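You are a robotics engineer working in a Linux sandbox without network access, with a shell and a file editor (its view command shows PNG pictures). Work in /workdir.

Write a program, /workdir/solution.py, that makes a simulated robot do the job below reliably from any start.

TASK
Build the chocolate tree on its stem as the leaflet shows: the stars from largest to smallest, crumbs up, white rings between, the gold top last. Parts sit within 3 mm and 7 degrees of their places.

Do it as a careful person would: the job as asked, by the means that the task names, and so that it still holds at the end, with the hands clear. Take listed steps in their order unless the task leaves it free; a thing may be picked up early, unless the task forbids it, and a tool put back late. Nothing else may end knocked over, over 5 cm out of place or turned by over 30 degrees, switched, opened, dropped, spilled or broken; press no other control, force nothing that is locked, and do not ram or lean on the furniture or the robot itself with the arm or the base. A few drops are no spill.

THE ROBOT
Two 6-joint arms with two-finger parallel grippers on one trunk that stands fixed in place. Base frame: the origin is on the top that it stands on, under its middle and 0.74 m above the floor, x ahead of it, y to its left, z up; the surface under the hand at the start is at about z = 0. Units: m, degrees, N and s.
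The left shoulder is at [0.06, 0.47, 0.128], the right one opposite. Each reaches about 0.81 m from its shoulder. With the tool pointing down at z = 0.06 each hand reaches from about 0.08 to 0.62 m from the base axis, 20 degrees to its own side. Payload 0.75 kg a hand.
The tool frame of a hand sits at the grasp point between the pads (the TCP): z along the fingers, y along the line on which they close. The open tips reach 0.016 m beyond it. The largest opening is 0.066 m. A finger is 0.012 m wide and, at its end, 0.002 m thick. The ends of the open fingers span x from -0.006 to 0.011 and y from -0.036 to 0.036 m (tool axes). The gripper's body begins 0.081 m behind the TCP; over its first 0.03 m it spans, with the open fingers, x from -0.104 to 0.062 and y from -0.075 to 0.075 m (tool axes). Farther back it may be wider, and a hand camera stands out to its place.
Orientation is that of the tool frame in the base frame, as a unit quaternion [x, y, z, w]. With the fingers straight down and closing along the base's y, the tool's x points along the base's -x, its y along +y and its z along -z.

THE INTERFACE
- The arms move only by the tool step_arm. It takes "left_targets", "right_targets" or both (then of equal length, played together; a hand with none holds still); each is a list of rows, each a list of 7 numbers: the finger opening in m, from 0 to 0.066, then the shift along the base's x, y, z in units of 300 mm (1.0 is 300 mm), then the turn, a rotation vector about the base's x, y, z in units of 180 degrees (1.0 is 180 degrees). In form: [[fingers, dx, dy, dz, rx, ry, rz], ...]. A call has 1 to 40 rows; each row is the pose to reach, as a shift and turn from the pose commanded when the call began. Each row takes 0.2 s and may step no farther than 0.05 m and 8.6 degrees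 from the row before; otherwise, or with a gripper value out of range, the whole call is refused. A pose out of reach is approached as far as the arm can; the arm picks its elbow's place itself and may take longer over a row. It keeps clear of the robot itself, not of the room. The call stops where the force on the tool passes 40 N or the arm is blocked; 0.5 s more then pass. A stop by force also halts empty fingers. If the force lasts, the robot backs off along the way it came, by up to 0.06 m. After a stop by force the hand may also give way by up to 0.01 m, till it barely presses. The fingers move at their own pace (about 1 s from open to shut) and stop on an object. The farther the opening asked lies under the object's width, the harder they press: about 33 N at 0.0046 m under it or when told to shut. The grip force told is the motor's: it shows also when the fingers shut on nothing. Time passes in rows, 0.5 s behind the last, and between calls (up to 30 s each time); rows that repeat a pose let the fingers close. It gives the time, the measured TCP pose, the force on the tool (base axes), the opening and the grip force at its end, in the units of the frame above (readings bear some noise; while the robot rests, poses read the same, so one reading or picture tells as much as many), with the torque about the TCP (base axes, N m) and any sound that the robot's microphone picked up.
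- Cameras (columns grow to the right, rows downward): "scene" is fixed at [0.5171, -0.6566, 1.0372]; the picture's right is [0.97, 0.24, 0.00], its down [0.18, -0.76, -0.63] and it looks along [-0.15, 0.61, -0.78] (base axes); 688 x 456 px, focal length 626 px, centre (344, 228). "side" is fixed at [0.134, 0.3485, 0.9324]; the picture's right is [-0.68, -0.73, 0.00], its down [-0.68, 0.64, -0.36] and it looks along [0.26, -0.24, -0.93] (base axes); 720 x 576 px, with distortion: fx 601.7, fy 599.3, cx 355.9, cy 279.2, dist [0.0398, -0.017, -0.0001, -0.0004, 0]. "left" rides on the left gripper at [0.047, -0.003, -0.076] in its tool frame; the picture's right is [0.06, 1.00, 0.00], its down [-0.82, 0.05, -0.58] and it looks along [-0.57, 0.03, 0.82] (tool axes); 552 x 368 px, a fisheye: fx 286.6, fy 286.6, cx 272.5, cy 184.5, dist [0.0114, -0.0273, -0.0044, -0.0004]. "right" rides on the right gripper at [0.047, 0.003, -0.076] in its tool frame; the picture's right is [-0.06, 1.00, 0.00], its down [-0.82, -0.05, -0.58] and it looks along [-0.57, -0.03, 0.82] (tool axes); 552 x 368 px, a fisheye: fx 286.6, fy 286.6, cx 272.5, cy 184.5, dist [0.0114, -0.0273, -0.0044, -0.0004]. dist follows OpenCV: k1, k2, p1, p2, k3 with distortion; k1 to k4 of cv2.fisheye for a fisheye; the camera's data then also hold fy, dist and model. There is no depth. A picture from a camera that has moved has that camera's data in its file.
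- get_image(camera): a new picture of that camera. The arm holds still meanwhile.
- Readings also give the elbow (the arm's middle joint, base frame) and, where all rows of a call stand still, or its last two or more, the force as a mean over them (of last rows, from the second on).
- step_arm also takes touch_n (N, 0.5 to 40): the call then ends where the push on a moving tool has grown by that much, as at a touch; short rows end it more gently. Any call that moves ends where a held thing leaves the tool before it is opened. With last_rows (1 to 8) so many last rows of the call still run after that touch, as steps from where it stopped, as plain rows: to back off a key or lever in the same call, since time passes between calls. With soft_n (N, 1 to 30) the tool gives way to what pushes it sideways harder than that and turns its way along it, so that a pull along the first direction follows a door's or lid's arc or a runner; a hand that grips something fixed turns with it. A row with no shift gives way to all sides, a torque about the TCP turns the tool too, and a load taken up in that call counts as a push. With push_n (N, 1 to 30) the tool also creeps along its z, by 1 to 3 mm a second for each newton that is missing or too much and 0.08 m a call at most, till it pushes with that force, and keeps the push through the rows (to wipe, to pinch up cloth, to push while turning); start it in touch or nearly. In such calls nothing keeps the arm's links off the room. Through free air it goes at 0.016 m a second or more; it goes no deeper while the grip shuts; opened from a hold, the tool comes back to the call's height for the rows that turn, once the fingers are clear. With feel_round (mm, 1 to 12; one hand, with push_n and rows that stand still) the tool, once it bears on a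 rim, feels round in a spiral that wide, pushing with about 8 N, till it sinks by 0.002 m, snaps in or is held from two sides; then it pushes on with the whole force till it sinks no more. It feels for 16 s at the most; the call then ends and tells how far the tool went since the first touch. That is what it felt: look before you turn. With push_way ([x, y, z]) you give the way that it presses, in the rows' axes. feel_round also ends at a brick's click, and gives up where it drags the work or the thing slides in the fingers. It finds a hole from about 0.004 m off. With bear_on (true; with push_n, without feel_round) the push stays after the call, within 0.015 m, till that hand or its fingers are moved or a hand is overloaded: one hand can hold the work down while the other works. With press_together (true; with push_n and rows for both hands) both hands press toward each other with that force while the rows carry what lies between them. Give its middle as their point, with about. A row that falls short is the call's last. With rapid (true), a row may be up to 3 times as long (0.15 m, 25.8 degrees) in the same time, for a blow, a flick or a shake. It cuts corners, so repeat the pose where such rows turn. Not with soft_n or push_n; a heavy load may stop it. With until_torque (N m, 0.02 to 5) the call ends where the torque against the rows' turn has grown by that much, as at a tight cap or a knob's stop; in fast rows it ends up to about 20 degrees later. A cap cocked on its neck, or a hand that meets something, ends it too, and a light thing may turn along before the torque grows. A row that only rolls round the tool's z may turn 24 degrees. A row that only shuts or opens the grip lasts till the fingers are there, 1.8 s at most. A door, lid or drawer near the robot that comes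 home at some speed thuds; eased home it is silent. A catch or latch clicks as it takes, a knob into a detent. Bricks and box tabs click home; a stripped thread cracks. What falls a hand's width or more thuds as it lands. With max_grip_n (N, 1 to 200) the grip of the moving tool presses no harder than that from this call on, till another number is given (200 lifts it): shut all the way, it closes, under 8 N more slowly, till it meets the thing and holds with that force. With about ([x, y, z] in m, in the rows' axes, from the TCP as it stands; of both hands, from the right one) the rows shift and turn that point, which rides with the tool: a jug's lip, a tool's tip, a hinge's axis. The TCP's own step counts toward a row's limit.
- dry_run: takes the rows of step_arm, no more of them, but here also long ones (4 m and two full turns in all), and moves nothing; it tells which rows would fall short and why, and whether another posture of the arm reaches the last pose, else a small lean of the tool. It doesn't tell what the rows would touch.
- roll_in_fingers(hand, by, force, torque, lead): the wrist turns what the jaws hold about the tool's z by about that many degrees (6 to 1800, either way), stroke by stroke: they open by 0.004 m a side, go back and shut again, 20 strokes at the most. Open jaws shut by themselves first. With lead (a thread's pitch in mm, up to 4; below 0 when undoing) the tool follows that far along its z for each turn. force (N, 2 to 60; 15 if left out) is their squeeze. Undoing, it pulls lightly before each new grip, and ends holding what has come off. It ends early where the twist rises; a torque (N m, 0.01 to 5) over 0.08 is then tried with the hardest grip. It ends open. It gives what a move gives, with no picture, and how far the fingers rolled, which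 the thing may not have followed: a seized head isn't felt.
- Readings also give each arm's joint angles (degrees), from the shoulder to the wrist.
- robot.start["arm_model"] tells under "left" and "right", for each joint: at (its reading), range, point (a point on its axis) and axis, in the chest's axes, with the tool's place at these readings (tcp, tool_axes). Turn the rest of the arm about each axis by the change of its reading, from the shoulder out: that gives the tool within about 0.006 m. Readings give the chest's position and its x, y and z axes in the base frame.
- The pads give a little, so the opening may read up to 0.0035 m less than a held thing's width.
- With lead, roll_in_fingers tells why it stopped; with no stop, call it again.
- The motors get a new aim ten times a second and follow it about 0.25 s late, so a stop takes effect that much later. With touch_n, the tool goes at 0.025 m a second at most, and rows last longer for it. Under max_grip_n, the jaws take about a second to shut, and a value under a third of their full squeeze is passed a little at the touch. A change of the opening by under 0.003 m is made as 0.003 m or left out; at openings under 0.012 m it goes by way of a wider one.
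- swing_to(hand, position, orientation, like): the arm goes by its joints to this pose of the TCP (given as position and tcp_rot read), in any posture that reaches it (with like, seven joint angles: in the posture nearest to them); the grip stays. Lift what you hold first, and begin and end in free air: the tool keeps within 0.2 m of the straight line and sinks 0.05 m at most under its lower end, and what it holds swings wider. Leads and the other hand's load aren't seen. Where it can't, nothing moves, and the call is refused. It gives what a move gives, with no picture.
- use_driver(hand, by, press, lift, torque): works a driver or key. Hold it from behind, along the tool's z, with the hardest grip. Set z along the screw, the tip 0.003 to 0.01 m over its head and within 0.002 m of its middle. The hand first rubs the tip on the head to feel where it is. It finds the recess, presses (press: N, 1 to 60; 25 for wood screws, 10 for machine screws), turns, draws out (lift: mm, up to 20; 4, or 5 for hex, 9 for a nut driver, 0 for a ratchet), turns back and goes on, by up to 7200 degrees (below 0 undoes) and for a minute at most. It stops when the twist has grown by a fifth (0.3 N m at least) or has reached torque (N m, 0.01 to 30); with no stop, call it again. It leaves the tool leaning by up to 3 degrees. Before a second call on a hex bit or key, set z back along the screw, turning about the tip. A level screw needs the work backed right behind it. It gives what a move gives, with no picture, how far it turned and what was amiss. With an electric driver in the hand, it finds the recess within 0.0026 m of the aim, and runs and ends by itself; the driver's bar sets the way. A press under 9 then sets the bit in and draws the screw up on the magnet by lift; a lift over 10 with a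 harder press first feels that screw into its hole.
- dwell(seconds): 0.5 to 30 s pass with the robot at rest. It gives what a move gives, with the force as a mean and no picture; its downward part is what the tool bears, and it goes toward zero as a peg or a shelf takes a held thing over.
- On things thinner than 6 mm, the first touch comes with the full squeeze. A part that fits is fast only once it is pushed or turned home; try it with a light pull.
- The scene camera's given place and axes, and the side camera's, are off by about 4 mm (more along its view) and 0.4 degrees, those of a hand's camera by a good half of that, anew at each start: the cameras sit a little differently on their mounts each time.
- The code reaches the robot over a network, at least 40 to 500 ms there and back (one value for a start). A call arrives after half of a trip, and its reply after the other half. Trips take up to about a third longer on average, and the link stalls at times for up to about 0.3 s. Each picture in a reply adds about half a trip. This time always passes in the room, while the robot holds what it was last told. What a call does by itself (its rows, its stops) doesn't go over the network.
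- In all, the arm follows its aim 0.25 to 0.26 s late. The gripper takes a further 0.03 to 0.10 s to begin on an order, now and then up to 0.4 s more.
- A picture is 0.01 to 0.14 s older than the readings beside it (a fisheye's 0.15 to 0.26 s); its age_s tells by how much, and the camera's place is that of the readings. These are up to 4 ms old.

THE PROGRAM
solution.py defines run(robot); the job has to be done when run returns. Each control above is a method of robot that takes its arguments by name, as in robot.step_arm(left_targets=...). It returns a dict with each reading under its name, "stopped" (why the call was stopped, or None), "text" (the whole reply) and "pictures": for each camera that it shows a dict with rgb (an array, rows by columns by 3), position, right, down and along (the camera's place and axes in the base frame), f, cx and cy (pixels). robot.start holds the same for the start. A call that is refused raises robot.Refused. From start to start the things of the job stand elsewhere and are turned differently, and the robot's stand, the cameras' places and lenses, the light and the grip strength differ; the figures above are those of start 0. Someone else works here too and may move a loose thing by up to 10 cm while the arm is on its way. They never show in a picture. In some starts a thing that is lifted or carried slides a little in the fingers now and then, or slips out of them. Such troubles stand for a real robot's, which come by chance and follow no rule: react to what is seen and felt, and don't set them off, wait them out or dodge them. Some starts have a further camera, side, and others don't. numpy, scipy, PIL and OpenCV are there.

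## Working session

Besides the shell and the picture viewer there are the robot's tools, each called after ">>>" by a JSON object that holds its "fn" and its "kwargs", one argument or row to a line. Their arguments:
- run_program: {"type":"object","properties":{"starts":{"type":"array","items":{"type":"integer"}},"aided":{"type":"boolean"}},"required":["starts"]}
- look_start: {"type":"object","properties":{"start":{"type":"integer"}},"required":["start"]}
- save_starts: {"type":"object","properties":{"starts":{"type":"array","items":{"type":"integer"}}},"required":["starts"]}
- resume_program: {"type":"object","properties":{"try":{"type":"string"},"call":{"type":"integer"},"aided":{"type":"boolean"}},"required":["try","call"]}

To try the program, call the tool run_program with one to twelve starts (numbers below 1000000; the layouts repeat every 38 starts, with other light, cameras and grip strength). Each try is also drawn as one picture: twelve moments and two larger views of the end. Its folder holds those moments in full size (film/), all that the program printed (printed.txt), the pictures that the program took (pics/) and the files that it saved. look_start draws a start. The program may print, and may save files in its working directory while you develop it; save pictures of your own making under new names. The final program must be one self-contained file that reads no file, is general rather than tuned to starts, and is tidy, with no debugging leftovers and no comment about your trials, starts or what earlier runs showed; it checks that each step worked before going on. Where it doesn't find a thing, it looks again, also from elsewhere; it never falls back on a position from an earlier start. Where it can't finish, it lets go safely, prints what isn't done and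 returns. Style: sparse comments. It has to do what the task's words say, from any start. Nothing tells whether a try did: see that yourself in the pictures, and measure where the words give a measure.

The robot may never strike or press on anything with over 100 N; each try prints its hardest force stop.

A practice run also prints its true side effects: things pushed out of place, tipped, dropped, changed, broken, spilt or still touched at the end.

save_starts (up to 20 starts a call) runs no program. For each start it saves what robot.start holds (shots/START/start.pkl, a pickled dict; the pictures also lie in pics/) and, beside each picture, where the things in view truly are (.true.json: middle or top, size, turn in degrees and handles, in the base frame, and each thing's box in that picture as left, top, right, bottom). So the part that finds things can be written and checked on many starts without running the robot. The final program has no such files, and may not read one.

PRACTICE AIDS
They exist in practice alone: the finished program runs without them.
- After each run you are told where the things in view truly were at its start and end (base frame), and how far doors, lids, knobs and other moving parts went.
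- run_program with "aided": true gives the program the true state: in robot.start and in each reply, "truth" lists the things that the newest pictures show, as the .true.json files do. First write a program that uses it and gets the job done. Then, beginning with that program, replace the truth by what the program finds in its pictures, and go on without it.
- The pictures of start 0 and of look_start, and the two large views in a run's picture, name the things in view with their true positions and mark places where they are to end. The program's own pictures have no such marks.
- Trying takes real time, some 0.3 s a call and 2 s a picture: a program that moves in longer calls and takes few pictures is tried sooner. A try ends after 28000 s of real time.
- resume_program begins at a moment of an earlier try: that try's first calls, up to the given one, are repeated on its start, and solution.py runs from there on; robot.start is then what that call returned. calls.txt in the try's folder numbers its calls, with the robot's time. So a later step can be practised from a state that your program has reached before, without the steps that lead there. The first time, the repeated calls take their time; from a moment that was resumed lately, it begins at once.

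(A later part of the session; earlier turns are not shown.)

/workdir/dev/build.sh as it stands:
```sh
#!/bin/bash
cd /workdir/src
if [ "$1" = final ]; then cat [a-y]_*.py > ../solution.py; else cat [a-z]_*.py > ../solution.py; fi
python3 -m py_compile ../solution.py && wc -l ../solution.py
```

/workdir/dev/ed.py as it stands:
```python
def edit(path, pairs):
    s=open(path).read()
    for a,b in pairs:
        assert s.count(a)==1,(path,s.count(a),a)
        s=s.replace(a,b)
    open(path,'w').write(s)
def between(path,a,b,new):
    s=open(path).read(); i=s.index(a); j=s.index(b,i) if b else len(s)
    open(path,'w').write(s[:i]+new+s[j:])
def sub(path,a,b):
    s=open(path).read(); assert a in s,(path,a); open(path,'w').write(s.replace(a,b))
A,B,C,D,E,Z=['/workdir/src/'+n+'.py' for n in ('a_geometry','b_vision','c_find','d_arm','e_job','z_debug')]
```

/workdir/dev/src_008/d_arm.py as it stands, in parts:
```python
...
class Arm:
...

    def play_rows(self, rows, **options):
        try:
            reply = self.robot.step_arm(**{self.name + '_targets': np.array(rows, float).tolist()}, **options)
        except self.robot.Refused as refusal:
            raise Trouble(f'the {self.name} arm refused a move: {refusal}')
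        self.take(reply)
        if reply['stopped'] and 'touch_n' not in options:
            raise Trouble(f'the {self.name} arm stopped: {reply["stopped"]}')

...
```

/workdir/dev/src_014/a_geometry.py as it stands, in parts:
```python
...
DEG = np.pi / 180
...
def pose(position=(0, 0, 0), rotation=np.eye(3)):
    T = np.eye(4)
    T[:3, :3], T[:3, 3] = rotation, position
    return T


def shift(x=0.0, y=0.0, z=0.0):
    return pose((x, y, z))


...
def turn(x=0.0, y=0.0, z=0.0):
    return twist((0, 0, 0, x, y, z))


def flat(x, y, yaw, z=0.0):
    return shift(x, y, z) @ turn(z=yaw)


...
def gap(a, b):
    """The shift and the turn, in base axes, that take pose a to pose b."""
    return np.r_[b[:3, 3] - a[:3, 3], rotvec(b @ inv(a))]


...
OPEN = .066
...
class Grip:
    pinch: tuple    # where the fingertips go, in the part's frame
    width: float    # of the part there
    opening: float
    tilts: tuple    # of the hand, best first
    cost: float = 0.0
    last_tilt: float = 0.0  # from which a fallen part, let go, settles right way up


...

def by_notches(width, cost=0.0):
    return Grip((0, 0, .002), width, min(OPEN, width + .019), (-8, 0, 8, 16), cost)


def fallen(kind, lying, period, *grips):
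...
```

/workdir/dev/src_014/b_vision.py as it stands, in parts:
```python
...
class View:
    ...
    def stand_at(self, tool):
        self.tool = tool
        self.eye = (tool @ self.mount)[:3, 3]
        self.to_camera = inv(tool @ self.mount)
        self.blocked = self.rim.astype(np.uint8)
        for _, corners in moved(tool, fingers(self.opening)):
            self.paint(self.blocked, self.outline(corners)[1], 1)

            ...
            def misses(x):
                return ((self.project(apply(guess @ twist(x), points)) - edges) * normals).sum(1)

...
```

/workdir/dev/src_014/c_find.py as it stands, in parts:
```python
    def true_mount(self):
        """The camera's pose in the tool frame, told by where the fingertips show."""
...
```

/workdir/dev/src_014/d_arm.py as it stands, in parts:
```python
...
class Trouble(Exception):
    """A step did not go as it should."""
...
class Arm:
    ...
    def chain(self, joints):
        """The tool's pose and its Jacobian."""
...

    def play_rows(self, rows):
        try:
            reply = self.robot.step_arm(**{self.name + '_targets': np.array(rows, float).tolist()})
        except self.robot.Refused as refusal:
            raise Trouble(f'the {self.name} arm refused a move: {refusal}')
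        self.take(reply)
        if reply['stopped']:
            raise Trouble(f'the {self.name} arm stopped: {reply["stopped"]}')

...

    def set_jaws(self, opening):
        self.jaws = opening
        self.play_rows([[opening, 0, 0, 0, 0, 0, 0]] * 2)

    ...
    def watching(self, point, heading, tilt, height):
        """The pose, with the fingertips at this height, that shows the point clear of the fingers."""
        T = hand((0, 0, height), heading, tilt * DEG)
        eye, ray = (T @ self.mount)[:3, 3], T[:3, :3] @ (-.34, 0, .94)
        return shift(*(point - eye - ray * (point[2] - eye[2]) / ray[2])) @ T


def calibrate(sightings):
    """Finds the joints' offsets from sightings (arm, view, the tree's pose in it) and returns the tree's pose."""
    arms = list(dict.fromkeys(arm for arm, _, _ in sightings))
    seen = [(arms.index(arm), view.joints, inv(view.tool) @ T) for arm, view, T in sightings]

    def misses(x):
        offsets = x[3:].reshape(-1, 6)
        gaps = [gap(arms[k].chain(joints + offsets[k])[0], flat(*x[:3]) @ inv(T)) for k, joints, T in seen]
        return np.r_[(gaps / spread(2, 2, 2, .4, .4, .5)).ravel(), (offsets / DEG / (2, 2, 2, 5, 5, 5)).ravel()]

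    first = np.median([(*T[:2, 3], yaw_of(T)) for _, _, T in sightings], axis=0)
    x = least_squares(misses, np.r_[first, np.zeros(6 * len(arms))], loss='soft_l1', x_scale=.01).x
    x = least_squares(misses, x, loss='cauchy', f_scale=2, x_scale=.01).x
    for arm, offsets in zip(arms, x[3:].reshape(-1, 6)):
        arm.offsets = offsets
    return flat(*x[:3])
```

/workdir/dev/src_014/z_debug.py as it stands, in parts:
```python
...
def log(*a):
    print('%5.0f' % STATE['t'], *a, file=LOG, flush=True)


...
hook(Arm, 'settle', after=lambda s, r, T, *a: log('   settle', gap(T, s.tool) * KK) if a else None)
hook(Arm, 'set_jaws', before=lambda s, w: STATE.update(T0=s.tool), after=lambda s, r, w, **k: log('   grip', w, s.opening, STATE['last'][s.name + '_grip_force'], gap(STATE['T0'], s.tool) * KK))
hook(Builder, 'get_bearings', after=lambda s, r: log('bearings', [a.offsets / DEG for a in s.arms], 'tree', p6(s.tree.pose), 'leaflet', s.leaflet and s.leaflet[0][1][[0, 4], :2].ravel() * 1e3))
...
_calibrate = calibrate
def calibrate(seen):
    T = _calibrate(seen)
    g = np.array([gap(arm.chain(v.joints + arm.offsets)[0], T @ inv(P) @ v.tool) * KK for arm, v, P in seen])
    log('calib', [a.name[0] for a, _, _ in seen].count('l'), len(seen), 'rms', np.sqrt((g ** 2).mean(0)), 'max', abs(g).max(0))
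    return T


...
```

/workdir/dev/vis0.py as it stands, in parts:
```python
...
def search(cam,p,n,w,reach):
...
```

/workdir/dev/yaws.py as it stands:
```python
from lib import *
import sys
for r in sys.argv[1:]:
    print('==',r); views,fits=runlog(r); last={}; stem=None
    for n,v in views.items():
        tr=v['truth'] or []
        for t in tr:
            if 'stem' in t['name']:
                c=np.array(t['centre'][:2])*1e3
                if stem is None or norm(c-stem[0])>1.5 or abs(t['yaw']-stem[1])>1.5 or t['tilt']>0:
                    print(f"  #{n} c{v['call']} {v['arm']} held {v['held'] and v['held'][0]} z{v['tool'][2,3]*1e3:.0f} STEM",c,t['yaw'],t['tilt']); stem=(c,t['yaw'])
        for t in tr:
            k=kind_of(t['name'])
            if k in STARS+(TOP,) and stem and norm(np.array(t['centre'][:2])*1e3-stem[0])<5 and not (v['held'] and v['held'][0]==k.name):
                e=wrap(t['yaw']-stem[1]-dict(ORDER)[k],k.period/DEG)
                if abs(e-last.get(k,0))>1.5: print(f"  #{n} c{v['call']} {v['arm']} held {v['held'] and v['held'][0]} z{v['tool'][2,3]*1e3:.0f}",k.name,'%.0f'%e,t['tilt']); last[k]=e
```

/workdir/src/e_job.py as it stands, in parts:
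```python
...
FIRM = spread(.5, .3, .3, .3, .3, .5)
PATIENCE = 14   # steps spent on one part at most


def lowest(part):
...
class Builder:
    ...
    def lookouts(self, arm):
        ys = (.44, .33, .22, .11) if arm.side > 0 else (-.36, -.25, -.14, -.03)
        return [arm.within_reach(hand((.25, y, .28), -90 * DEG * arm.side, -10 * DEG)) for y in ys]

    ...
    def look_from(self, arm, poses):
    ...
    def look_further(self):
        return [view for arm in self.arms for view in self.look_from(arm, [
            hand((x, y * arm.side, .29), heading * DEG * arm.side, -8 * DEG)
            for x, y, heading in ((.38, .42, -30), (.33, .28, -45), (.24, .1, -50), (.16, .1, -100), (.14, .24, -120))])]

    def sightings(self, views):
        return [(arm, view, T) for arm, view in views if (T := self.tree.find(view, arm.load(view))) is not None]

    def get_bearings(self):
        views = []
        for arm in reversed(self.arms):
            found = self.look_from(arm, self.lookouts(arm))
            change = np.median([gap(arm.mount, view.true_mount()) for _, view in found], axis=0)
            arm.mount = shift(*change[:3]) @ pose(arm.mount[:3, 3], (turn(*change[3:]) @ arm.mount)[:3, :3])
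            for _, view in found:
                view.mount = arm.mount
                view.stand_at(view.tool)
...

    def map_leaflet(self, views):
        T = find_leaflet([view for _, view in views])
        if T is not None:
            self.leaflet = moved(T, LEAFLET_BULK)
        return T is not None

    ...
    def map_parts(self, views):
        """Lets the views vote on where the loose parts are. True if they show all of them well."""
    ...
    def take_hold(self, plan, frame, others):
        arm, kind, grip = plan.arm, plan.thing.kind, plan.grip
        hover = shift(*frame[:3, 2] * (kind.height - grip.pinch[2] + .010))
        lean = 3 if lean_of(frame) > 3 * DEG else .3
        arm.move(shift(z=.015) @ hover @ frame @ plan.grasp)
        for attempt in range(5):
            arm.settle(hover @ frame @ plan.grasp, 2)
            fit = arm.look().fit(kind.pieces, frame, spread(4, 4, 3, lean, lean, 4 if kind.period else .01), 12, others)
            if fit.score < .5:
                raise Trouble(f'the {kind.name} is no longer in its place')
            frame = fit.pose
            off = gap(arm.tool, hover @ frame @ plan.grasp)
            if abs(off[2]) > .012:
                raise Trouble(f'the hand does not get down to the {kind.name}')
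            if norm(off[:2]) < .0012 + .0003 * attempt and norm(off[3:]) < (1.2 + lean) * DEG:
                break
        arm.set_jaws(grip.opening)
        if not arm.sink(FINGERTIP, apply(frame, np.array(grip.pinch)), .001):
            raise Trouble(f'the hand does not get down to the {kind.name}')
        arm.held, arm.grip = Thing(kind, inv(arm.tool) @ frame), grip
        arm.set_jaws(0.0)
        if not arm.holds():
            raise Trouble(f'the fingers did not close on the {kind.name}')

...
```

```bash
cd /workdir/runs; sed -n '1,/call 1[5-9][0-9]/p' 014_start19/log.txt | cut -c1-200 | head -70; echo; grep -h -B8 -A6 "stem is no longer" 014_start28/log.txt | cut -c1-200; grep -H "REPLAN\|STRAI\|FALLEN" 014*/log.txt | cut -c1-200
```

```text
    6 TRUTH chocolate tree stem [209.   0.  73.] -84.0 0
   60 calib 3 6 rms [0.3 0.8 0.8 0.1 0.1 0.1] max [0.6 1.5 1.3 0.2 0.1 0.1]
   97 TRUTH chocolate tree stem [162.   9.  73.] -85.0 0
  100 TRUTH chocolate tree stem [151.  10.  73.] -86.0 0
  149 calib 8 15 rms [27.4  5.1  0.9  0.3  0.3  0.5] max [57.4 10.4  2.1  0.7  0.9  1.3]
  149 map [('largest star', [247.0, 147.0, -1.0, 30.0]), ('white ring', [393.0, -74.0, 0.0, 0.0]), ('white ring', [336.0, 50.0, 1.0, 0.0]), ('large star', [201.0, -191.0, -0.0, 26.0]), ('smallest star
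  149 bearings [array([ 4.9,  0.1, -0.2, -4.4, -1.4, -1.1]), array([-3.6, -0.5,  0.5, -2.7,  0.1, -2.3])] tree [186.1  -5.2   0.    0.    0.   92.4] leaflet [ 518.2 -379.8  478.3   44.4]
  149 PLAN call 57 largest star right 0.016 tilt 13 cost 0.2 [246.5 146.7] False 
  181 REPLAN False [306.3 136.9   2.8   0.2  -0.6  30.4]
  181 PLAN call 60 largest star left 0.016 tilt 13 cost 0.2 [306.3 136.9] False 
  199 TROUBLE call 65 the largest star is no longer in its place
  205    grip 0.066 0.066 0.2 [ 0.3 -0.4  1.  -0.  -0.1  0. ]
  207    grip 0.066 0.066 0.2 [ 0.   0.1 -0.1  0.  -0.   0. ]
  258 map [('largest star', [246.0, 146.0, -1.0, 30.0]), ('smallest star', [287.0, 303.0, -1.0, 30.0]), ('large star', [248.0, -202.0, -2.0, 27.0]), ('white ring', [338.0, 50.0, -2.0, -0.0]), ('white 
  258 PLAN call 92 largest star left 0.016 tilt 13 cost 0.3 [245.8 146.2] False 
  286    settle [-0.5  0.1 -0.5  0.1 -0.3 -0. ]
  286    #28 take_hold c1 n307 s1.00 [-0.  -0.2  0.4 -0.1  0.   0.1]
  288    grip 0.028 0.028 0.1 [-0.   0.1 -0.4 -0.   0.  -0. ]
  292    sink True 3 [ 0.9  0.4 -0.4] F [ 1.1 -1.7  4.6]
  294    grip 0.0 0.0148 31.2 [ 0.1  0.1 -0.2  0.   0.  -0. ]
  296 TRUTH largest chocolate star [258. 159.  35.] -87.0 1
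  296    #29 see_held c1 n106 s0.97 [ 1.1  0.4 -0.3 -0.3 -0.1 -0.6]
  296  held off nominal [ 0.2 -0.4  0.3 -0.6 -0.3 -0.6]
  302 TRUTH largest chocolate star [207.   7. 202.] -145.0 1
  304 TRUTH largest chocolate star [204.  11. 181.] -145.0 0
  304    #30 see_tree c2 n214 s0.07 [ -2.9 -14.6 -26.9   0.6   0.5  -8.2]
  304 TROUBLE call 110 the stem is no longer in its place
  307 TRUTH largest chocolate star [202.  11. 224.] -145.0 1
  309    grip 0.066 0.066 0.0 [ 0.  0.  0. -0.  0. -0.]
  314 TRUTH largest chocolate star [249. 404. 284.] -149.0 22
  320 TRUTH largest chocolate star [256. 298. 277.] -149.0 23
  326 TRUTH largest chocolate star [261. 187. 278.] -149.0 23
  331 TRUTH largest chocolate star [270.  77. 277.] -149.0 23
  359 map [('large star', [252.0, -202.0, -2.0, 27.0]), ('gold top', [351.0, -304.0, -1.0, 98.0]), ('medium star', [83.0, 248.0, -0.0, 29.0]), ('smallest star', [288.0, 303.0, -0.0, 30.0]), ('white ri
  377 TRUTH largest chocolate star [198.   6. 190.] -84.0 2
  380 TRUTH largest chocolate star [197.   7. 179.] -84.0 1
  380    #38 see_tree c2 n223 s0.22 [-0.4 10.8  0.7 -0.6  0.2 -0.5]
  380 TROUBLE call 141 the stem is no longer in its place
  382 TRUTH largest chocolate star [196.   7. 224.] -84.0 1
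  385    grip 0.066 0.066 0.1 [-0.  -0.1 -0.1 -0.   0.   0. ]
  416 TRUTH largest chocolate star [251. 406. 282.] -149.0 23
  435 map [('large star', [248.0, -201.0, -2.0, 27.0]), ('gold top', [351.0, -304.0, -1.0, 98.0]), ('medium star', [83.0, 248.0, -0.0, 29.0]), ('smallest star', [287.0, 303.0, -1.0, 30.0]), ('white ri
  453 TRUTH largest chocolate star [214.   7. 190.] 156.0 1
  456 TRUTH largest chocolate star [213.   7. 180.] 156.0 1
  456    #46 see_tree c2 n233 s0.23 [12.2 12.2 -0.6 -1.1 -0.5 -1.1]
  456 TROUBLE call 172 the stem is no longer in its place

  579    grip 0.066 0.0655 0.2 [3.2 3.5 0.1 0.3 0.  0.4]
  582 TRUTH chocolate tree stem [336.  84.  73.] -87.0 0
  582 TRUTH large chocolate star [336.  84.  59.] -57.0 0
  582 TRUTH medium chocolate star [336.  83. 140.] -26.0 2
  582 TRUTH white chocolate ring [336.  84.  70.] -28.0 0
  586 TRUTH medium chocolate star [278. 153. 226.] -54.0 13
  588 TRUTH medium chocolate star [280. 162. 208.] -54.0 13
  588    #79 see_stack c2 n269 s0.42 [ 0.7 -3.9 -1.4 -0.9 -0.3 -0.1]
  588 TROUBLE call 289 the stem is no longer in its place
  590 TRUTH medium chocolate star [279. 164. 220.] -54.0 13
  591    grip 0.066 0.0655 0.1 [ 0.1 -0.1  0.3  0.  -0.   0. ]
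  593    grip 0.066 0.0659 0.2 [ 0.  0.  0. -0.  0. -0.]
  598 SOUND heard: thud
  598 TRUTH medium chocolate star [268. 309.   6.] -62.0 0
  640 map [('small star', [310.0, -153.0, -0.0, 36.0]), ('gold top', [415.0, -202.0, 3.0, 119.0]), ('medium star', [269.0, 311.0, -1.0, -1.0]), ('white ring', [351.0, -19.0, -1.0, 0.0]), ('smallest st
014_start19/log.txt:  181 REPLAN False [306.3 136.9   2.8   0.2  -0.6  30.4]
014_start31/log.txt:  651 STRAIGHTEN medium star 4.363384742503453
014_start33/log.txt:  521 STRAIGHTEN medium star -4.436439576152796
```

```bash
cd /workdir/dev; python3 yaws.py 014_start20 014_start28 014_start29 014_start31
```

```text
== 014_start20
  #1 c5 right held None z300 STEM [273. 132.] -94.0 0
  #37 c133 left held white ring z109 STEM [274. 130.] -94.0 0
  #65 c241 left held white ring z137 STEM [276. 128.] -94.0 0
  #65 c241 left held white ring z137 largest star -2 0
  #65 c241 left held white ring z137 large star -2 0
  #75 c279 left held medium star z130 STEM [277. 126.] -94.0 0
  #85 c319 left held white ring z137 STEM [278. 124.] -95.0 0
  #85 c319 left held white ring z137 medium star 2 0
  #94 c359 left held small star z141 medium star 4 0
  #95 c363 left held small star z118 STEM [280. 122.] -95.0 0
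== 014_start28
  #1 c5 right held None z299 STEM [332.  92.] -87.0 0
  #45 c164 left held white ring z136 STEM [333.  90.] -87.0 0
  #56 c203 left held large star z136 STEM [335.  89.] -87.0 0
  #68 c246 left held white ring z111 STEM [336.  87.] -87.0 0
  #79 c289 left held None z226 STEM [336.  84.] -87.0 0
== 014_start29
  #1 c5 right held None z300 STEM [280. 120.] -93.0 0
  #80 c294 left held None z222 medium star -4 0
== 014_start31
  #1 c5 right held None z298 STEM [293.  41.] -82.0 0
  #38 c136 left held white ring z135 STEM [293.  40.] -82.0 1
  #61 c223 left held white ring z113 STEM [295.  38.] -82.0 0
  #72 c267 left held medium star z128 STEM [295.  36.] -82.0 0
  #72 c267 left held medium star z128 large star 2 0
  #74 c281 left held None z226 medium star 4 0
  #78 c303 left held None z228 medium star -3 0
  #106 c419 right held white ring z131 STEM [296.  39.] -82.0 0
  #123 c488 right held None z229 gold top 2 0
```

```bash
cd /workdir/runs; sed -n '/PLAN call.*medium/,/TROUBLE call 289/p' 014_start28/log.txt | grep -v "see_held\|see_tree" | cut -c1-170 | head -40; cd ../dev; cat > rel.py <<'EOF'
import sys,re,glob,numpy as np
for r in sys.argv[1:]:
  for f in sorted(glob.glob(f'/workdir/runs/{r}*/log.txt')):
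    out=[];plan=None;prev=''
    for l in open(f):
        if ' PLAN ' in l: m=re.search(r'call \d+ (\w+) (\w+) (\w+) ([\d.]+) tilt (-?\d+)',l); plan=(m[1] if m[2]=='star' else m[2])+m[3][0].upper()+('n' if m[2]=='star' and float(m[4])>.03 else '')+m[5]
        if ' grip ' in l and 'part in tree' in prev:
            v=np.array(re.search(r'\[(.*)\]',l)[1].split(),float); out.append('%s:%.1f'%(plan,np.hypot(*v[:2])))
        if 'TRUTH' not in l: prev=l
    print(f.split('/')[-2],' '.join(out))
EOF
python3 rel.py 011 014
```

```text
  528 PLAN call 255 medium star left 0.056 tilt -8 cost 2.1 [155.  342.7] False 
  539    settle [ 0.4  0.7  0.6 -0.2 -0.2  0.2]
  539    #72 take_hold c1 n338 s0.90 [ 0.6  0.5  0.7  0.  -0.1  0.4]
  540    grip 0.066 0.0659 0.0 [-0.1  0.2 -0.1  0.   0.  -0. ]
  543    sink True 2 [ 0.2 -0.2  0.7] F [ 1.5 -1.3  4.5]
  549    grip 0.0 0.0585 33.3 [-0.   0.3  0.   0.1  0.1 -0.1]
  551 TRUTH medium chocolate star [149. 341.  41.] -26.0 2
  551  held off nominal [ 0.8 -1.9 -1.   0.7  0.3  1.9]
  556 TRUTH medium chocolate star [297. 106. 195.] -28.0 12
  558   part in tree [  26.3   42.3  172.4   11.    -3.4 -121.5] F [ 0.6 -2.4  4.3]
  561 TRUTH medium chocolate star [334.  87. 166.] -27.0 2
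  567    settle [-0.1 -0.9 -0.4 -0.2  0.1  0.1]
  567   part in tree [  -0.4    0.6  154.2    0.2    0.6 -120.2] F [ 2.3 -2.4  4. ]
  568    sink True 1 [-0.7 -0.7  2.9] F [ 1.  -1.5  4.5]
  568   part in tree [  -0.2    0.7  143.5    0.2    0.8 -120.3] F [ 1.  -1.5  4.5]
  572 TRUTH white chocolate ring [336.  86.  47.] -62.0 0
  573    sink True 3 [-0.3  0.3 -0.1] F [-0.5  0.2  4.8]
  573   part in tree [   0.5    0.7  108.8    0.2    0.6 -120.6] F [-0.5  0.2  4.8]
  576 TRUTH largest chocolate star [337.  85.  36.] -87.0 0
  578    sink True 3 [ 0.1 -0.4  0.2] F [ 1.8 -3.5  7.2]
  578   part in tree [  -0.3    0.2   76.3    0.1    0.2 -120.3] F [ 1.8 -3.5  7.2]
  579    grip 0.066 0.0655 0.2 [3.2 3.5 0.1 0.3 0.  0.4]
  582 TRUTH chocolate tree stem [336.  84.  73.] -87.0 0
  582 TRUTH large chocolate star [336.  84.  59.] -57.0 0
  582 TRUTH medium chocolate star [336.  83. 140.] -26.0 2
  582 TRUTH white chocolate ring [336.  84.  70.] -28.0 0
  586 TRUTH medium chocolate star [278. 153. 226.] -54.0 13
  588 TRUTH medium chocolate star [280. 162. 208.] -54.0 13
  588    #79 see_stack c2 n269 s0.42 [ 0.7 -3.9 -1.4 -0.9 -0.3 -0.1]
  588 TROUBLE call 289 the stem is no longer in its place
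  640 PLAN call 316 medium star left 0.016 tilt 4 cost 0.2 [269.2 310.5] False 
  665    settle [-0.3  0.7  1.3 -0.1 -0.  -0.1]
  665    #88 take_hold c1 n261 s0.97 [ 1.2 -0.4  1.9 -0.1 -0.2  0. ]
  667    settle [-0.5  0.8 -1.2  0.1 -0.   0.2]
  667    #89 take_hold c1 n261 s1.00 [-0.3  0.   0.   0.  -0.1 -0. ]
  669    grip 0.028 0.0277 0.1 [-0.7 -0.7 -0.8 -0.3  0.2 -0.2]
  673    sink True 3 [ 0.6  0.3 -0.4] F [2.6 0.  4.2]
  674    grip 0.0 0.0144 33.0 [-0.2 -0.1 -0.9  0.1  0.1 -0. ]
  676 TRUTH medium chocolate star [262. 311.  39.] -62.0 1
  676  held off nominal [ 0.5  0.1  1.3  0.3 -0.8 -0.1]
011_start10 largestL13:0.2 ringL-6:0.6 largeL11:0.4 ringL-6:0.5 mediumL4:0.5 ringL-6:0.3 smallLn-8:0.3 ringL16:0.6 smallestLn-8:0.2 topL0:0.3
011_start11 largestR13:0.3 ringR-6:0.4 largeL11:0.3 ringR-6:0.6 mediumLn-8:0.0 ringL-6:0.3 smallRn-8:0.4 ringL-6:2.3 smallestLn0:0.0 topR-8:0.1
011_start12 largestL13:0.1 ringR-6:0.7 largeR11:1.2 ringR-6:0.6 mediumLn-8:4.2 ringL-6:1.0 smallRn-8:0.7 ringL-6:0.1 smallestLn-8:0.1 topR-8:0.1
011_start13 largestL13:0.4 ringR-6:0.8 largeR11:0.5 ringR-6:0.2 mediumLn-8:1.1 ringL-6:0.9 smallRn-8:0.9 ringL-6:0.5 smallestLn-8:1.9 topR-8:1.1
011_start14 largestL13:0.2 ringL-6:0.4 largeR11:0.8 ringR0:0.2 mediumL4:0.2 ringR-6:0.8 smallRn-8:4.8 ringR0:1.1 smallestLn-8:0.2 topR0:0.8
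011_start16 largestL13:1.3 ringL-6:1.3 largeR11:1.5 ringL-6:2.5 mediumL4:0.6 ringR8:1.6 smallRn8:0.4 ringR8:1.0 smallestLn-8:0.2 topL-8:0.6
011_start17 largestL13:0.4 ringR0:0.3 largeR11:0.4 ringL8:0.1 mediumL4:0.2 ringL8:0.4 smallRn0:1.3 ringR-6:0.8 smallestLn8:0.1 topR8:0.3
011_start18 largestL13:0.2 ringL-6:1.4 largeL11:1.8 ringL-6:0.1 mediumL4:0.3 ringL8:0.9 smallLn-8:1.0 ringL-6:0.5 smallestLn-8:0.5 topL-8:0.1
011_start3 largestL13:0.5 ringL0:0.1 largeR11:0.6 ringR-6:0.0 mediumL4:0.4 ringR0:0.0 smallRn-8:1.7 ringL-6:2.0 smallestLn0:1.3 topR-8:0.2
011_start4 largestL13:0.9 ringR-6:0.3 largeR11:0.3 ringR-6:0.2 mediumL4:0.9 ringR-6:0.6 smallRn-8:0.4 ringL16:0.8 smallestLn16:1.4 topR-8:0.3
011_start6 largestL13:0.3 ringL-6:0.7 largeL11:0.7 ringL-6:0.0 mediumLn0:1.0 ringL0:0.5 smallLn-8:2.6 ringL16:3.1 smallestLn-8:0.5 topL-8:0.1
011_start7 largestR13:0.2 ringR-6:0.5 largeR11:0.2 ringR-6:0.4 mediumL12:0.4 ringL16:0.1 smallRn-8:2.3 ringL16:3.0 smallestRn-8:0.8 topR-8:1.0
014_start19 
014_start20 largestL13:0.4 ringL-6:0.1 largeL11:0.0 ringL-6:0.1 mediumLn-8:0.7 ringL8:0.1 smallLn-8:0.1 ringL-6:0.1 smallestLn-8:0.1 topL-8:0.0
014_start21 largestL13:1.1 ringL-6:0.9 largeL11:0.7 ringL-6:0.1 mediumLn-8:0.5 ringL-6:0.9 smallLn-8:3.4 ringL-6:0.1 smallestLn-8:0.9 topL-8:0.1
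014_start27 largestL13:0.1 ringL-6:0.1 largeL11:0.1 ringL-6:0.0 mediumL4:0.1 ringL16:0.3 smallLn-8:0.2 ringL-6:0.6 smallestLn-8:0.1 topL16:0.4
014_start28 largestL13:0.0 ringL-6:0.0 largeL11:0.3 ringL0:0.1 mediumLn-8:4.7 mediumL4:0.0 ringL0:0.1 smallLn-8:0.2 ringL-6:0.5 smallestLn-8:0.0 topL-8:0.3
014_start29 largestL13:0.5 ringL-6:0.4 largeL11:1.9 ringL-6:0.4 mediumLn-8:4.3 ringL-6:1.4 smallLn16:0.4 ringL16:1.4 smallestLn-8:1.6 topL-8:0.2
014_start30 largestL13:0.5 ringL-6:0.3 largeR11:0.5 ringL-6:0.1 mediumL4:0.1 ringR-6:0.6 smallRn-8:0.4 ringL-6:0.2 smallestLn-8:0.0 topR8:2.2
014_start31 largestR13:1.3 ringL-6:1.3 largeR11:0.6 ringL-6:0.9 mediumLn-8:1.0 ringR8:0.7 smallRn8:0.4 ringR8:3.8 smallestLn-8:0.6 topR16:1.9
014_start32 largestL13:1.4 ringL-6:0.5 largeR11:0.2 ringL-6:1.1 mediumL4:0.4 ringR0:1.1 smallRn0:0.8 ringR-6:0.1 smallestLn-8:1.3 topR0:0.3
014_start33 largestL13:0.7 ringL-6:0.0 largeL11:0.3 ringL-6:0.1 mediumLn-8:0.9 ringL-6:0.1 smallRn16:0.1 ringR16:2.1 smallestLn-8:0.1 topR16:2.6
014_start34 largestL13:0.6 ringL-6:1.3 largeR11:0.6 ringL-6:0.3 mediumL4:0.2 ringR0:0.7 smallRn-8:0.5 ringL8:0.4 smallestLn-8:0.0 topR8:0.3
014_start35 largestL13:0.4 ringR-6:0.1 largeR11:0.3 ringL-6:0.1 mediumL4:0.3 ringR-6:0.4 smallRn-8:0.1 ringR0:0.3 smallestLn-8:0.6 topR-8:0.4
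```

```bash
cd /workdir/runs; grep -h calib 009*/log.txt 01[1-4]*/log.txt | python3 -c "
import sys,re,numpy as np
R=[]
for l in sys.stdin:
    m=re.search(r'calib (\d+) (\d+) rms \[(.*)\] max \[(.*)\]',l); R.append((int(m[1]),int(m[2]),*np.array(m[4].split(),float)))
R=np.array(R); np.set_printoptions(suppress=True,linewidth=200)
for A in (R[0::2],R[1::2]):
    print(len(A),'left',sorted(A[:,0].astype(int))[:8],'right',sorted((A[:,1]-A[:,0]).astype(int))[:8]); print(np.sort(A[:,2:5].max(1))[-10:], np.sort(A[:,5:].max(1))[-10:])
"; grep -h "TROUBLE" 009*/log.txt 01[14]*/log.txt | cut -c1-120 | grep -v "stem is"
```

```text
42 left [np.int64(2), np.int64(2), np.int64(3), np.int64(3), np.int64(3), np.int64(3), np.int64(3), np.int64(3)] right [np.int64(1), np.int64(1), np.int64(2), np.int64(2), np.int64(2), np.int64(2), np.int64(2), np.int64(2)]
[ 2.8  2.8  2.8  2.9  3.   3.1  4.   4.5  4.8 27.6] [0.4 0.4 0.5 0.5 0.6 0.7 0.8 0.9 1.4 6.2]
42 left [np.int64(7), np.int64(7), np.int64(8), np.int64(8), np.int64(8), np.int64(8), np.int64(8), np.int64(8)] right [np.int64(5), np.int64(7), np.int64(7), np.int64(7), np.int64(7), np.int64(7), np.int64(8), np.int64(8)]
[ 4.9  5.   5.8  6.2  7.2  7.4  7.7  8.4 27.1 57.4] [0.7 0.7 0.8 0.8 0.8 0.9 1.  1.3 1.5 5.9]
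  559 TROUBLE call 310 the small star is no longer in its place
  785 TROUBLE call 426 the white ring is no longer in its place
  860 TROUBLE call 462 the white ring is no longer in its place
  932 TROUBLE call 497 the white ring is no longer in its place
 1003 TROUBLE call 532 the white ring is no longer in its place
  535 TROUBLE call 287 the white ring is no longer in its place
  750 TROUBLE call 394 the small star is nowhere to be seen
  901 TROUBLE call 460 the small star is nowhere to be seen
 1051 TROUBLE call 526 the small star is nowhere to be seen
 1202 TROUBLE call 592 the small star is nowhere to be seen
  337 TROUBLE call 149 the white ring does not come to rest over the stem
  684 TROUBLE call 328 the medium star is nowhere to be seen
  849 TROUBLE call 396 the medium star is no longer in its place
  462 TROUBLE call 262 the fingers did not close on the medium star
  564 TROUBLE call 323 the fingers did not close on the medium star
  665 TROUBLE call 384 the fingers did not close on the medium star
  767 TROUBLE call 445 the fingers did not close on the medium star
  860 TROUBLE call 494 the fingers did not close on the medium star
  619 TROUBLE call 300 the small star is nowhere to be seen
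  774 TROUBLE call 361 the small star is nowhere to be seen
  932 TROUBLE call 424 the small star is nowhere to be seen
 1090 TROUBLE call 487 the small star is nowhere to be seen
 1249 TROUBLE call 550 the small star is nowhere to be seen
  367 TROUBLE call 164 the large star is no longer in its place
  676 TROUBLE call 309 the right arm stopped: stopped in row 5 (right hand): the held thing left the tool; the commanded
  510 TROUBLE call 250 the left arm stopped: stopped in row 7 (left hand): the held thing left the tool; the commanded p
  607 TROUBLE call 295 the fingers did not close on the medium star
  196 TROUBLE call 70 the largest star is no longer in its place
  456 TROUBLE call 226 the fingers did not close on the medium star
  553 TROUBLE call 278 the hand does not get down to the medium star
  199 TROUBLE call 65 the largest star is no longer in its place
  336 TROUBLE call 149 the large star is no longer in its place
  203 TROUBLE call 71 the largest star is no longer in its place
  282 TROUBLE call 110 the white ring is no longer in its place
  561 TROUBLE call 269 the white ring is no longer in its place
```

```bash
cd /workdir/runs; grep  calib 009*/log.txt 01[1-4]*/log.txt | python3 -c "
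import sys,re,numpy as np
for l in sys.stdin:
    m=re.search(r'calib (\d+) (\d+) rms \[(.*)\] max \[(.*)\]',l)
    if np.array(m[4].split(),float)[:3].max()>5.5: print(l.strip())
"; grep -l "" 014*/log.txt | while read f; do echo $f $(grep -m1 bearings $f | cut -c1-130); done;  grep -h -B6 -A2 "TROUBLE" 014_start{20,28,29,32}/log.txt | cut -c1-180 | grep -v grip
```

```text
009_start2/log.txt:  138 calib 8 16 rms [1.4 1.7 2.2 0.3 0.2 0.1] max [2.8 3.1 7.4 0.5 0.4 0.2]
009_start5/log.txt:  156 calib 9 17 rms [2.3 1.7 1.5 0.4 0.4 0.1] max [8.4 5.7 5.6 1.3 1.5 0.2]
011_start12/log.txt:  141 calib 7 12 rms [0.8 2.  2.4 0.3 0.3 0.1] max [1.6 3.7 6.2 0.6 0.6 0.3]
011_start16/log.txt:  174 calib 10 19 rms [2.2 1.6 0.9 0.3 0.2 0.1] max [5.8 3.5 1.6 0.6 0.6 0.2]
013_start22/log.txt:  168 calib 10 19 rms [3.2 2.2 1.4 0.2 0.3 0.1] max [7.2 6.2 2.3 0.4 0.7 0.2]
013_start25/log.txt:  157 calib 8 16 rms [1.4 1.6 2.2 0.2 0.3 0.1] max [3.  3.1 7.7 0.4 0.6 0.2]
014_start19/log.txt:  149 calib 8 15 rms [27.4  5.1  0.9  0.3  0.3  0.5] max [57.4 10.4  2.1  0.7  0.9  1.3]
014_start35/log.txt:   59 calib 3 5 rms [ 6.8 12.4 10.6  2.8  0.3  0.1] max [15.  27.6 23.6  6.2  0.5  0.2]
014_start35/log.txt:  140 calib 7 14 rms [4.2 7.5 6.4 1.6 0.3 0.1] max [15.2 27.1 23.   5.9  1.   0.3]
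014_start19/log.txt 149 bearings [array([ 4.9, 0.1, -0.2, -4.4, -1.4, -1.1]), array([-3.6, -0.5, 0.5, -2.7, 0.1, -2.3])] tree [186.1 -5.2 0.
014_start20/log.txt 155 bearings [array([-0.6, -0.7, 0.5, 1. , -2.1, -0.5]), array([-1.4, -0.5, 0.4, 2.6, -0.1, 1.7])] tree [279.8 133. 0.
014_start21/log.txt 157 bearings [array([ 0.8, -0.1, -0.1, -3.1, 0.2, -2.4]), array([ 0.4, 0.3, -0.3, -1.7, 0.6, -2.2])] tree [329.6 92.5 0.
014_start27/log.txt 160 bearings [array([ 0.6, 0. , -0.6, -0.6, -1.5, -1. ]), array([ 0.2, 0.4, -0.8, -3. , 1.3, -2. ])] tree [332. 81.5 0.
014_start28/log.txt 156 bearings [array([-0.4, -0.4, 0. , -0.3, 0.1, 0.4]), array([ 0.5, -0.1, -0. , -1.4, -1. , 3.3])] tree [335.4 93.5 0.
014_start29/log.txt 164 bearings [array([ 0.2, 0.2, -0.4, -1.3, 1.4, -3.5]), array([ 1.2, 0.3, -0.4, -3.6, 0.7, 1.3])] tree [279. 120.8 0.
014_start30/log.txt 158 bearings [array([-0.2, 0.1, -0.6, -0.5, 1.5, 0.2]), array([ 0.6, -0.2, 0.1, -1.2, -0.6, -2.9])] tree [225.7 40.4 0.
014_start31/log.txt 174 bearings [array([ 0.3, -0.4, -0. , -0.8, -1.3, 5.3]), array([ 0.2, -0.7, 0.6, -1. , -1.3, -3. ])] tree [297. 40.9 0.
014_start32/log.txt 159 bearings [array([-0.5, -0.1, -0.2, -0.1, 1. , -2.1]), array([ 1.4, -0.8, 0.8, -2.3, -2.6, -0.4])] tree [235.5 21.2 0.
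014_start33/log.txt 160 bearings [array([ 0.7, -0.1, -0. , -1.1, -0.8, 1.2]), array([-0.5, -0.3, 0.1, 0.7, 0.9, 3.8])] tree [221.9 81.9 0.
014_start34/log.txt 177 bearings [array([ 0.5, -0.4, 0.2, -1.7, 0. , 0.2]), array([ 0.4, -0.5, 0.1, -0.2, -0.4, -1. ])] tree [258.4 25.7 0.
014_start35/log.txt 140 bearings [array([-0.7, 0.1, -0.7, 1.6, 0.6, -3.9]), array([ 0.5, -0.6, 0.2, -1.2, -0.5, 2.4])] tree [127.9 -25.2 0.
  320  INSPECT True 2 [ 0.   0.  40.8  0.   0.   0. ] tree [282.1 129.5  -2.6   0.3   0.1  85.5]
  320 PLAN call 142 large star left 0.016 tilt 11 cost 0.2 [172.3 -26.2] False 
  330 TRUTH large chocolate star [168. -87.   6.] -110.0 0
  333 TRUTH large chocolate star [ 168. -102.    6.] -111.0 0
  336    settle [ 0.5 -0.8 -1.8 -0.2  0.2 -0. ]
  336    #41 take_hold c1 n272 s0.03 [ 0.8  0.5  0.7  0.   0.1 -0.9]
  336 TROUBLE call 149 the large star is no longer in its place
--
  156 bearings [array([-0.4, -0.4,  0. , -0.3,  0.1,  0.4]), array([ 0.5, -0.1, -0. , -1.4, -1. ,  3.3])] tree [335.4  93.5   0.    0.    0.   93.9] leaflet [ 569.4 -147.1  445.8  
  156 PLAN call 63 largest star left 0.016 tilt 13 cost 0.5 [166.8 183.2] False 
  200 TRUTH largest chocolate star [123. 229.   6.] -95.0 0
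  203 TRUTH largest chocolate star [117. 235.   6.] -96.0 0
  203    settle [-0.2  0.6 -0.5 -0.1 -0.2 -0.1]
  203    #21 take_hold c1 n318 s0.03 [-0.5  5.1  6.  -0.1  0.   2.2]
  203 TROUBLE call 71 the largest star is no longer in its place
--
  582 TRUTH large chocolate star [336.  84.  59.] -57.0 0
  582 TRUTH medium chocolate star [336.  83. 140.] -26.0 2
  582 TRUTH white chocolate ring [336.  84.  70.] -28.0 0
  586 TRUTH medium chocolate star [278. 153. 226.] -54.0 13
  588 TRUTH medium chocolate star [280. 162. 208.] -54.0 13
  588    #79 see_stack c2 n269 s0.42 [ 0.7 -3.9 -1.4 -0.9 -0.3 -0.1]
  588 TROUBLE call 289 the stem is no longer in its place
  590 TRUTH medium chocolate star [279. 164. 220.] -54.0 13
--
  267  STACK True [('largest star', np.float64(0.5))]
  267  INSPECT True 1 [ 0.   0.  30.   0.   0.   0.5] tree [279.6 119.   -0.9   0.1   0.1  87.2]
  267 PLAN call 104 white ring left 0.028 tilt -6 cost 0.0 [340.3 318.6] False 
  280 TRUTH white chocolate ring [314. 257.   6.] -79.0 0
  282    settle [ 0.9 -0.2  0.8  0.5 -0.4 -0.2]
  282    #31 take_hold c3 n93 s0.00 [ 0.1 -0.   1.7 -0.   0.  -0. ]
  282 TROUBLE call 110 the white ring is no longer in its place
--
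  537  STACK True [('white ring', np.float64(0.0)), ('medium star', np.float64(-0.2))]
  537  INSPECT True 5 [ 0.   0.  75.6  0.   0.  -0.2] tree [236.8  18.7  -0.6   0.1   0.1  90.6]
  537 PLAN call 260 white ring right 0.028 tilt 0 cost 0.6 [375.1 -95.1] False 
  555 TRUTH white chocolate ring [ 402. -182.    6.] -66.0 0
  561    settle [-1.   0.9 -1.4 -0.   0.2 -0.1]
  561    #71 take_hold c3 n87 s0.00 [ 1.9  2.4 -3.1 -0.  -0.  -0. ]
  561 TROUBLE call 269 the white ring is no longer in its place
```

```bash
cd /workdir/dev; cat > e4.py <<'EOF'
from ed import *
edit(A,[("    cost: float = 0.0\n","    cost: float = 0.0\n    force: float = 200.0\n"),
('''def by_notches(width, cost=0.0):
    return Grip((0, 0, .002), width, min(OPEN, width + .019), (-8, 0, 8, 16), cost)
''','''def by_notches(width, cost=0.0):
    """A gentle grip, as a hard one wedges the fingers in."""
    return Grip((0, 0, .002), width, min(OPEN, width + .019), (-8, 0, 8, 16), cost, force=8.0)
''')])
edit(D,[('''    def play_rows(self, rows):
        try:
            reply = self.robot.step_arm(**{self.name + '_targets': np.array(rows, float).tolist()})''',
'''    def play_rows(self, rows, **options):
        try:
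            reply = self.robot.step_arm(**{self.name + '_targets': np.array(rows, float).tolist()}, **options)'''),
('''    def set_jaws(self, opening):
        self.jaws = opening
        self.play_rows([[opening, 0, 0, 0, 0, 0, 0]] * 2)''','''    def set_jaws(self, opening, force=200.0):
        self.jaws = opening
        self.play_rows([[opening, 0, 0, 0, 0, 0, 0]] * 2, max_grip_n=force)'''),
('''    """Finds the joints' offsets from sightings (arm, view, the tree's pose in it) and returns the tree's pose."""''',
'''    """Finds the joints' offsets from sightings (arm, view, the tree's pose in it).

    Returns the tree's pose and whether all sightings agree on it.
    """'''),
('''    return flat(*x[:3])
''','''    return flat(*x[:3]), abs(misses(x)[:6 * len(seen)]).max() < 6
''')])
between(E,"    def get_bearings(self):","    def map_leaflet(",'''    def learn_mount(self, arm):
        found = self.look_from(arm, self.lookouts(arm))
        change = np.median([gap(arm.mount, view.true_mount()) for _, view in found], axis=0)
        arm.mount = shift(*change[:3]) @ pose(arm.mount[:3, 3], (turn(*change[3:]) @ arm.mount)[:3, :3])
        for _, view in found:
            view.mount = arm.mount
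            view.stand_at(view.tool)
        return found

    def learn_offsets(self, views):
        """Looks at the stem from all round, adding to the views. False if it seems to have moved meanwhile."""
        if not self.sightings(views):
            views += self.look_further()
        seen = self.sightings(views)
        if not seen:
            raise Trouble('the stem is nowhere to be seen')
        self.tree.pose, _ = calibrate(seen)
        for arm in self.arms:
            middle = self.tree.pose[:3, 3] + (0, 0, .03)
            found = self.look_from(arm, [arm.watching(middle, arm.heading + swing * DEG, tilt, height)
                                         for swing, tilt, height in ROUND_THE_STEM])
            seen += self.sightings(found)
            views += found
        self.tree.pose, agreed = calibrate(seen)
        for arm, view in views:
            view.stand_at(arm.chain(view.joints + arm.offsets)[0])
        return agreed

    def get_bearings(self):
        for _ in range(3):
            views = [view for arm in reversed(self.arms) for view in self.learn_mount(arm)]
            if self.learn_offsets(views):
                break
        if not self.map_leaflet(views):
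            views += self.look_further()
            self.map_leaflet(views)
        self.map_parts(views)
        self.oriented = True

''')
edit(E,[("PATIENCE = 14   # steps spent on one part at most\n","""PATIENCE = 14   # steps spent on one part at most
ROUND_THE_STEM = ((-45, -10, .22), (0, 10, .18), (45, -10, .22), (45, 15, .17), (0, -12, .2), (-45, 15, .17))
"""),("        arm.set_jaws(0.0)\n","        arm.set_jaws(0.0, grip.force)\n")])
edit(Z,[("    T = _calibrate(seen)\n","    T, ok = _calibrate(seen)\n"),("abs(g).max(0))\n    return T\n","abs(g).max(0), ok)\n    return T, ok\n"),
("before=lambda s, w: STATE.update(T0=s.tool), after=lambda s, r, w, **k:","before=lambda s, w, *a: STATE.update(T0=s.tool), after=lambda s, r, w, *a, **k:")])
EOF
python3 e4.py; ./build.sh; mkdir -p src_015; cp ../src/* src_015/
```

```text
1617 ../solution.py
```

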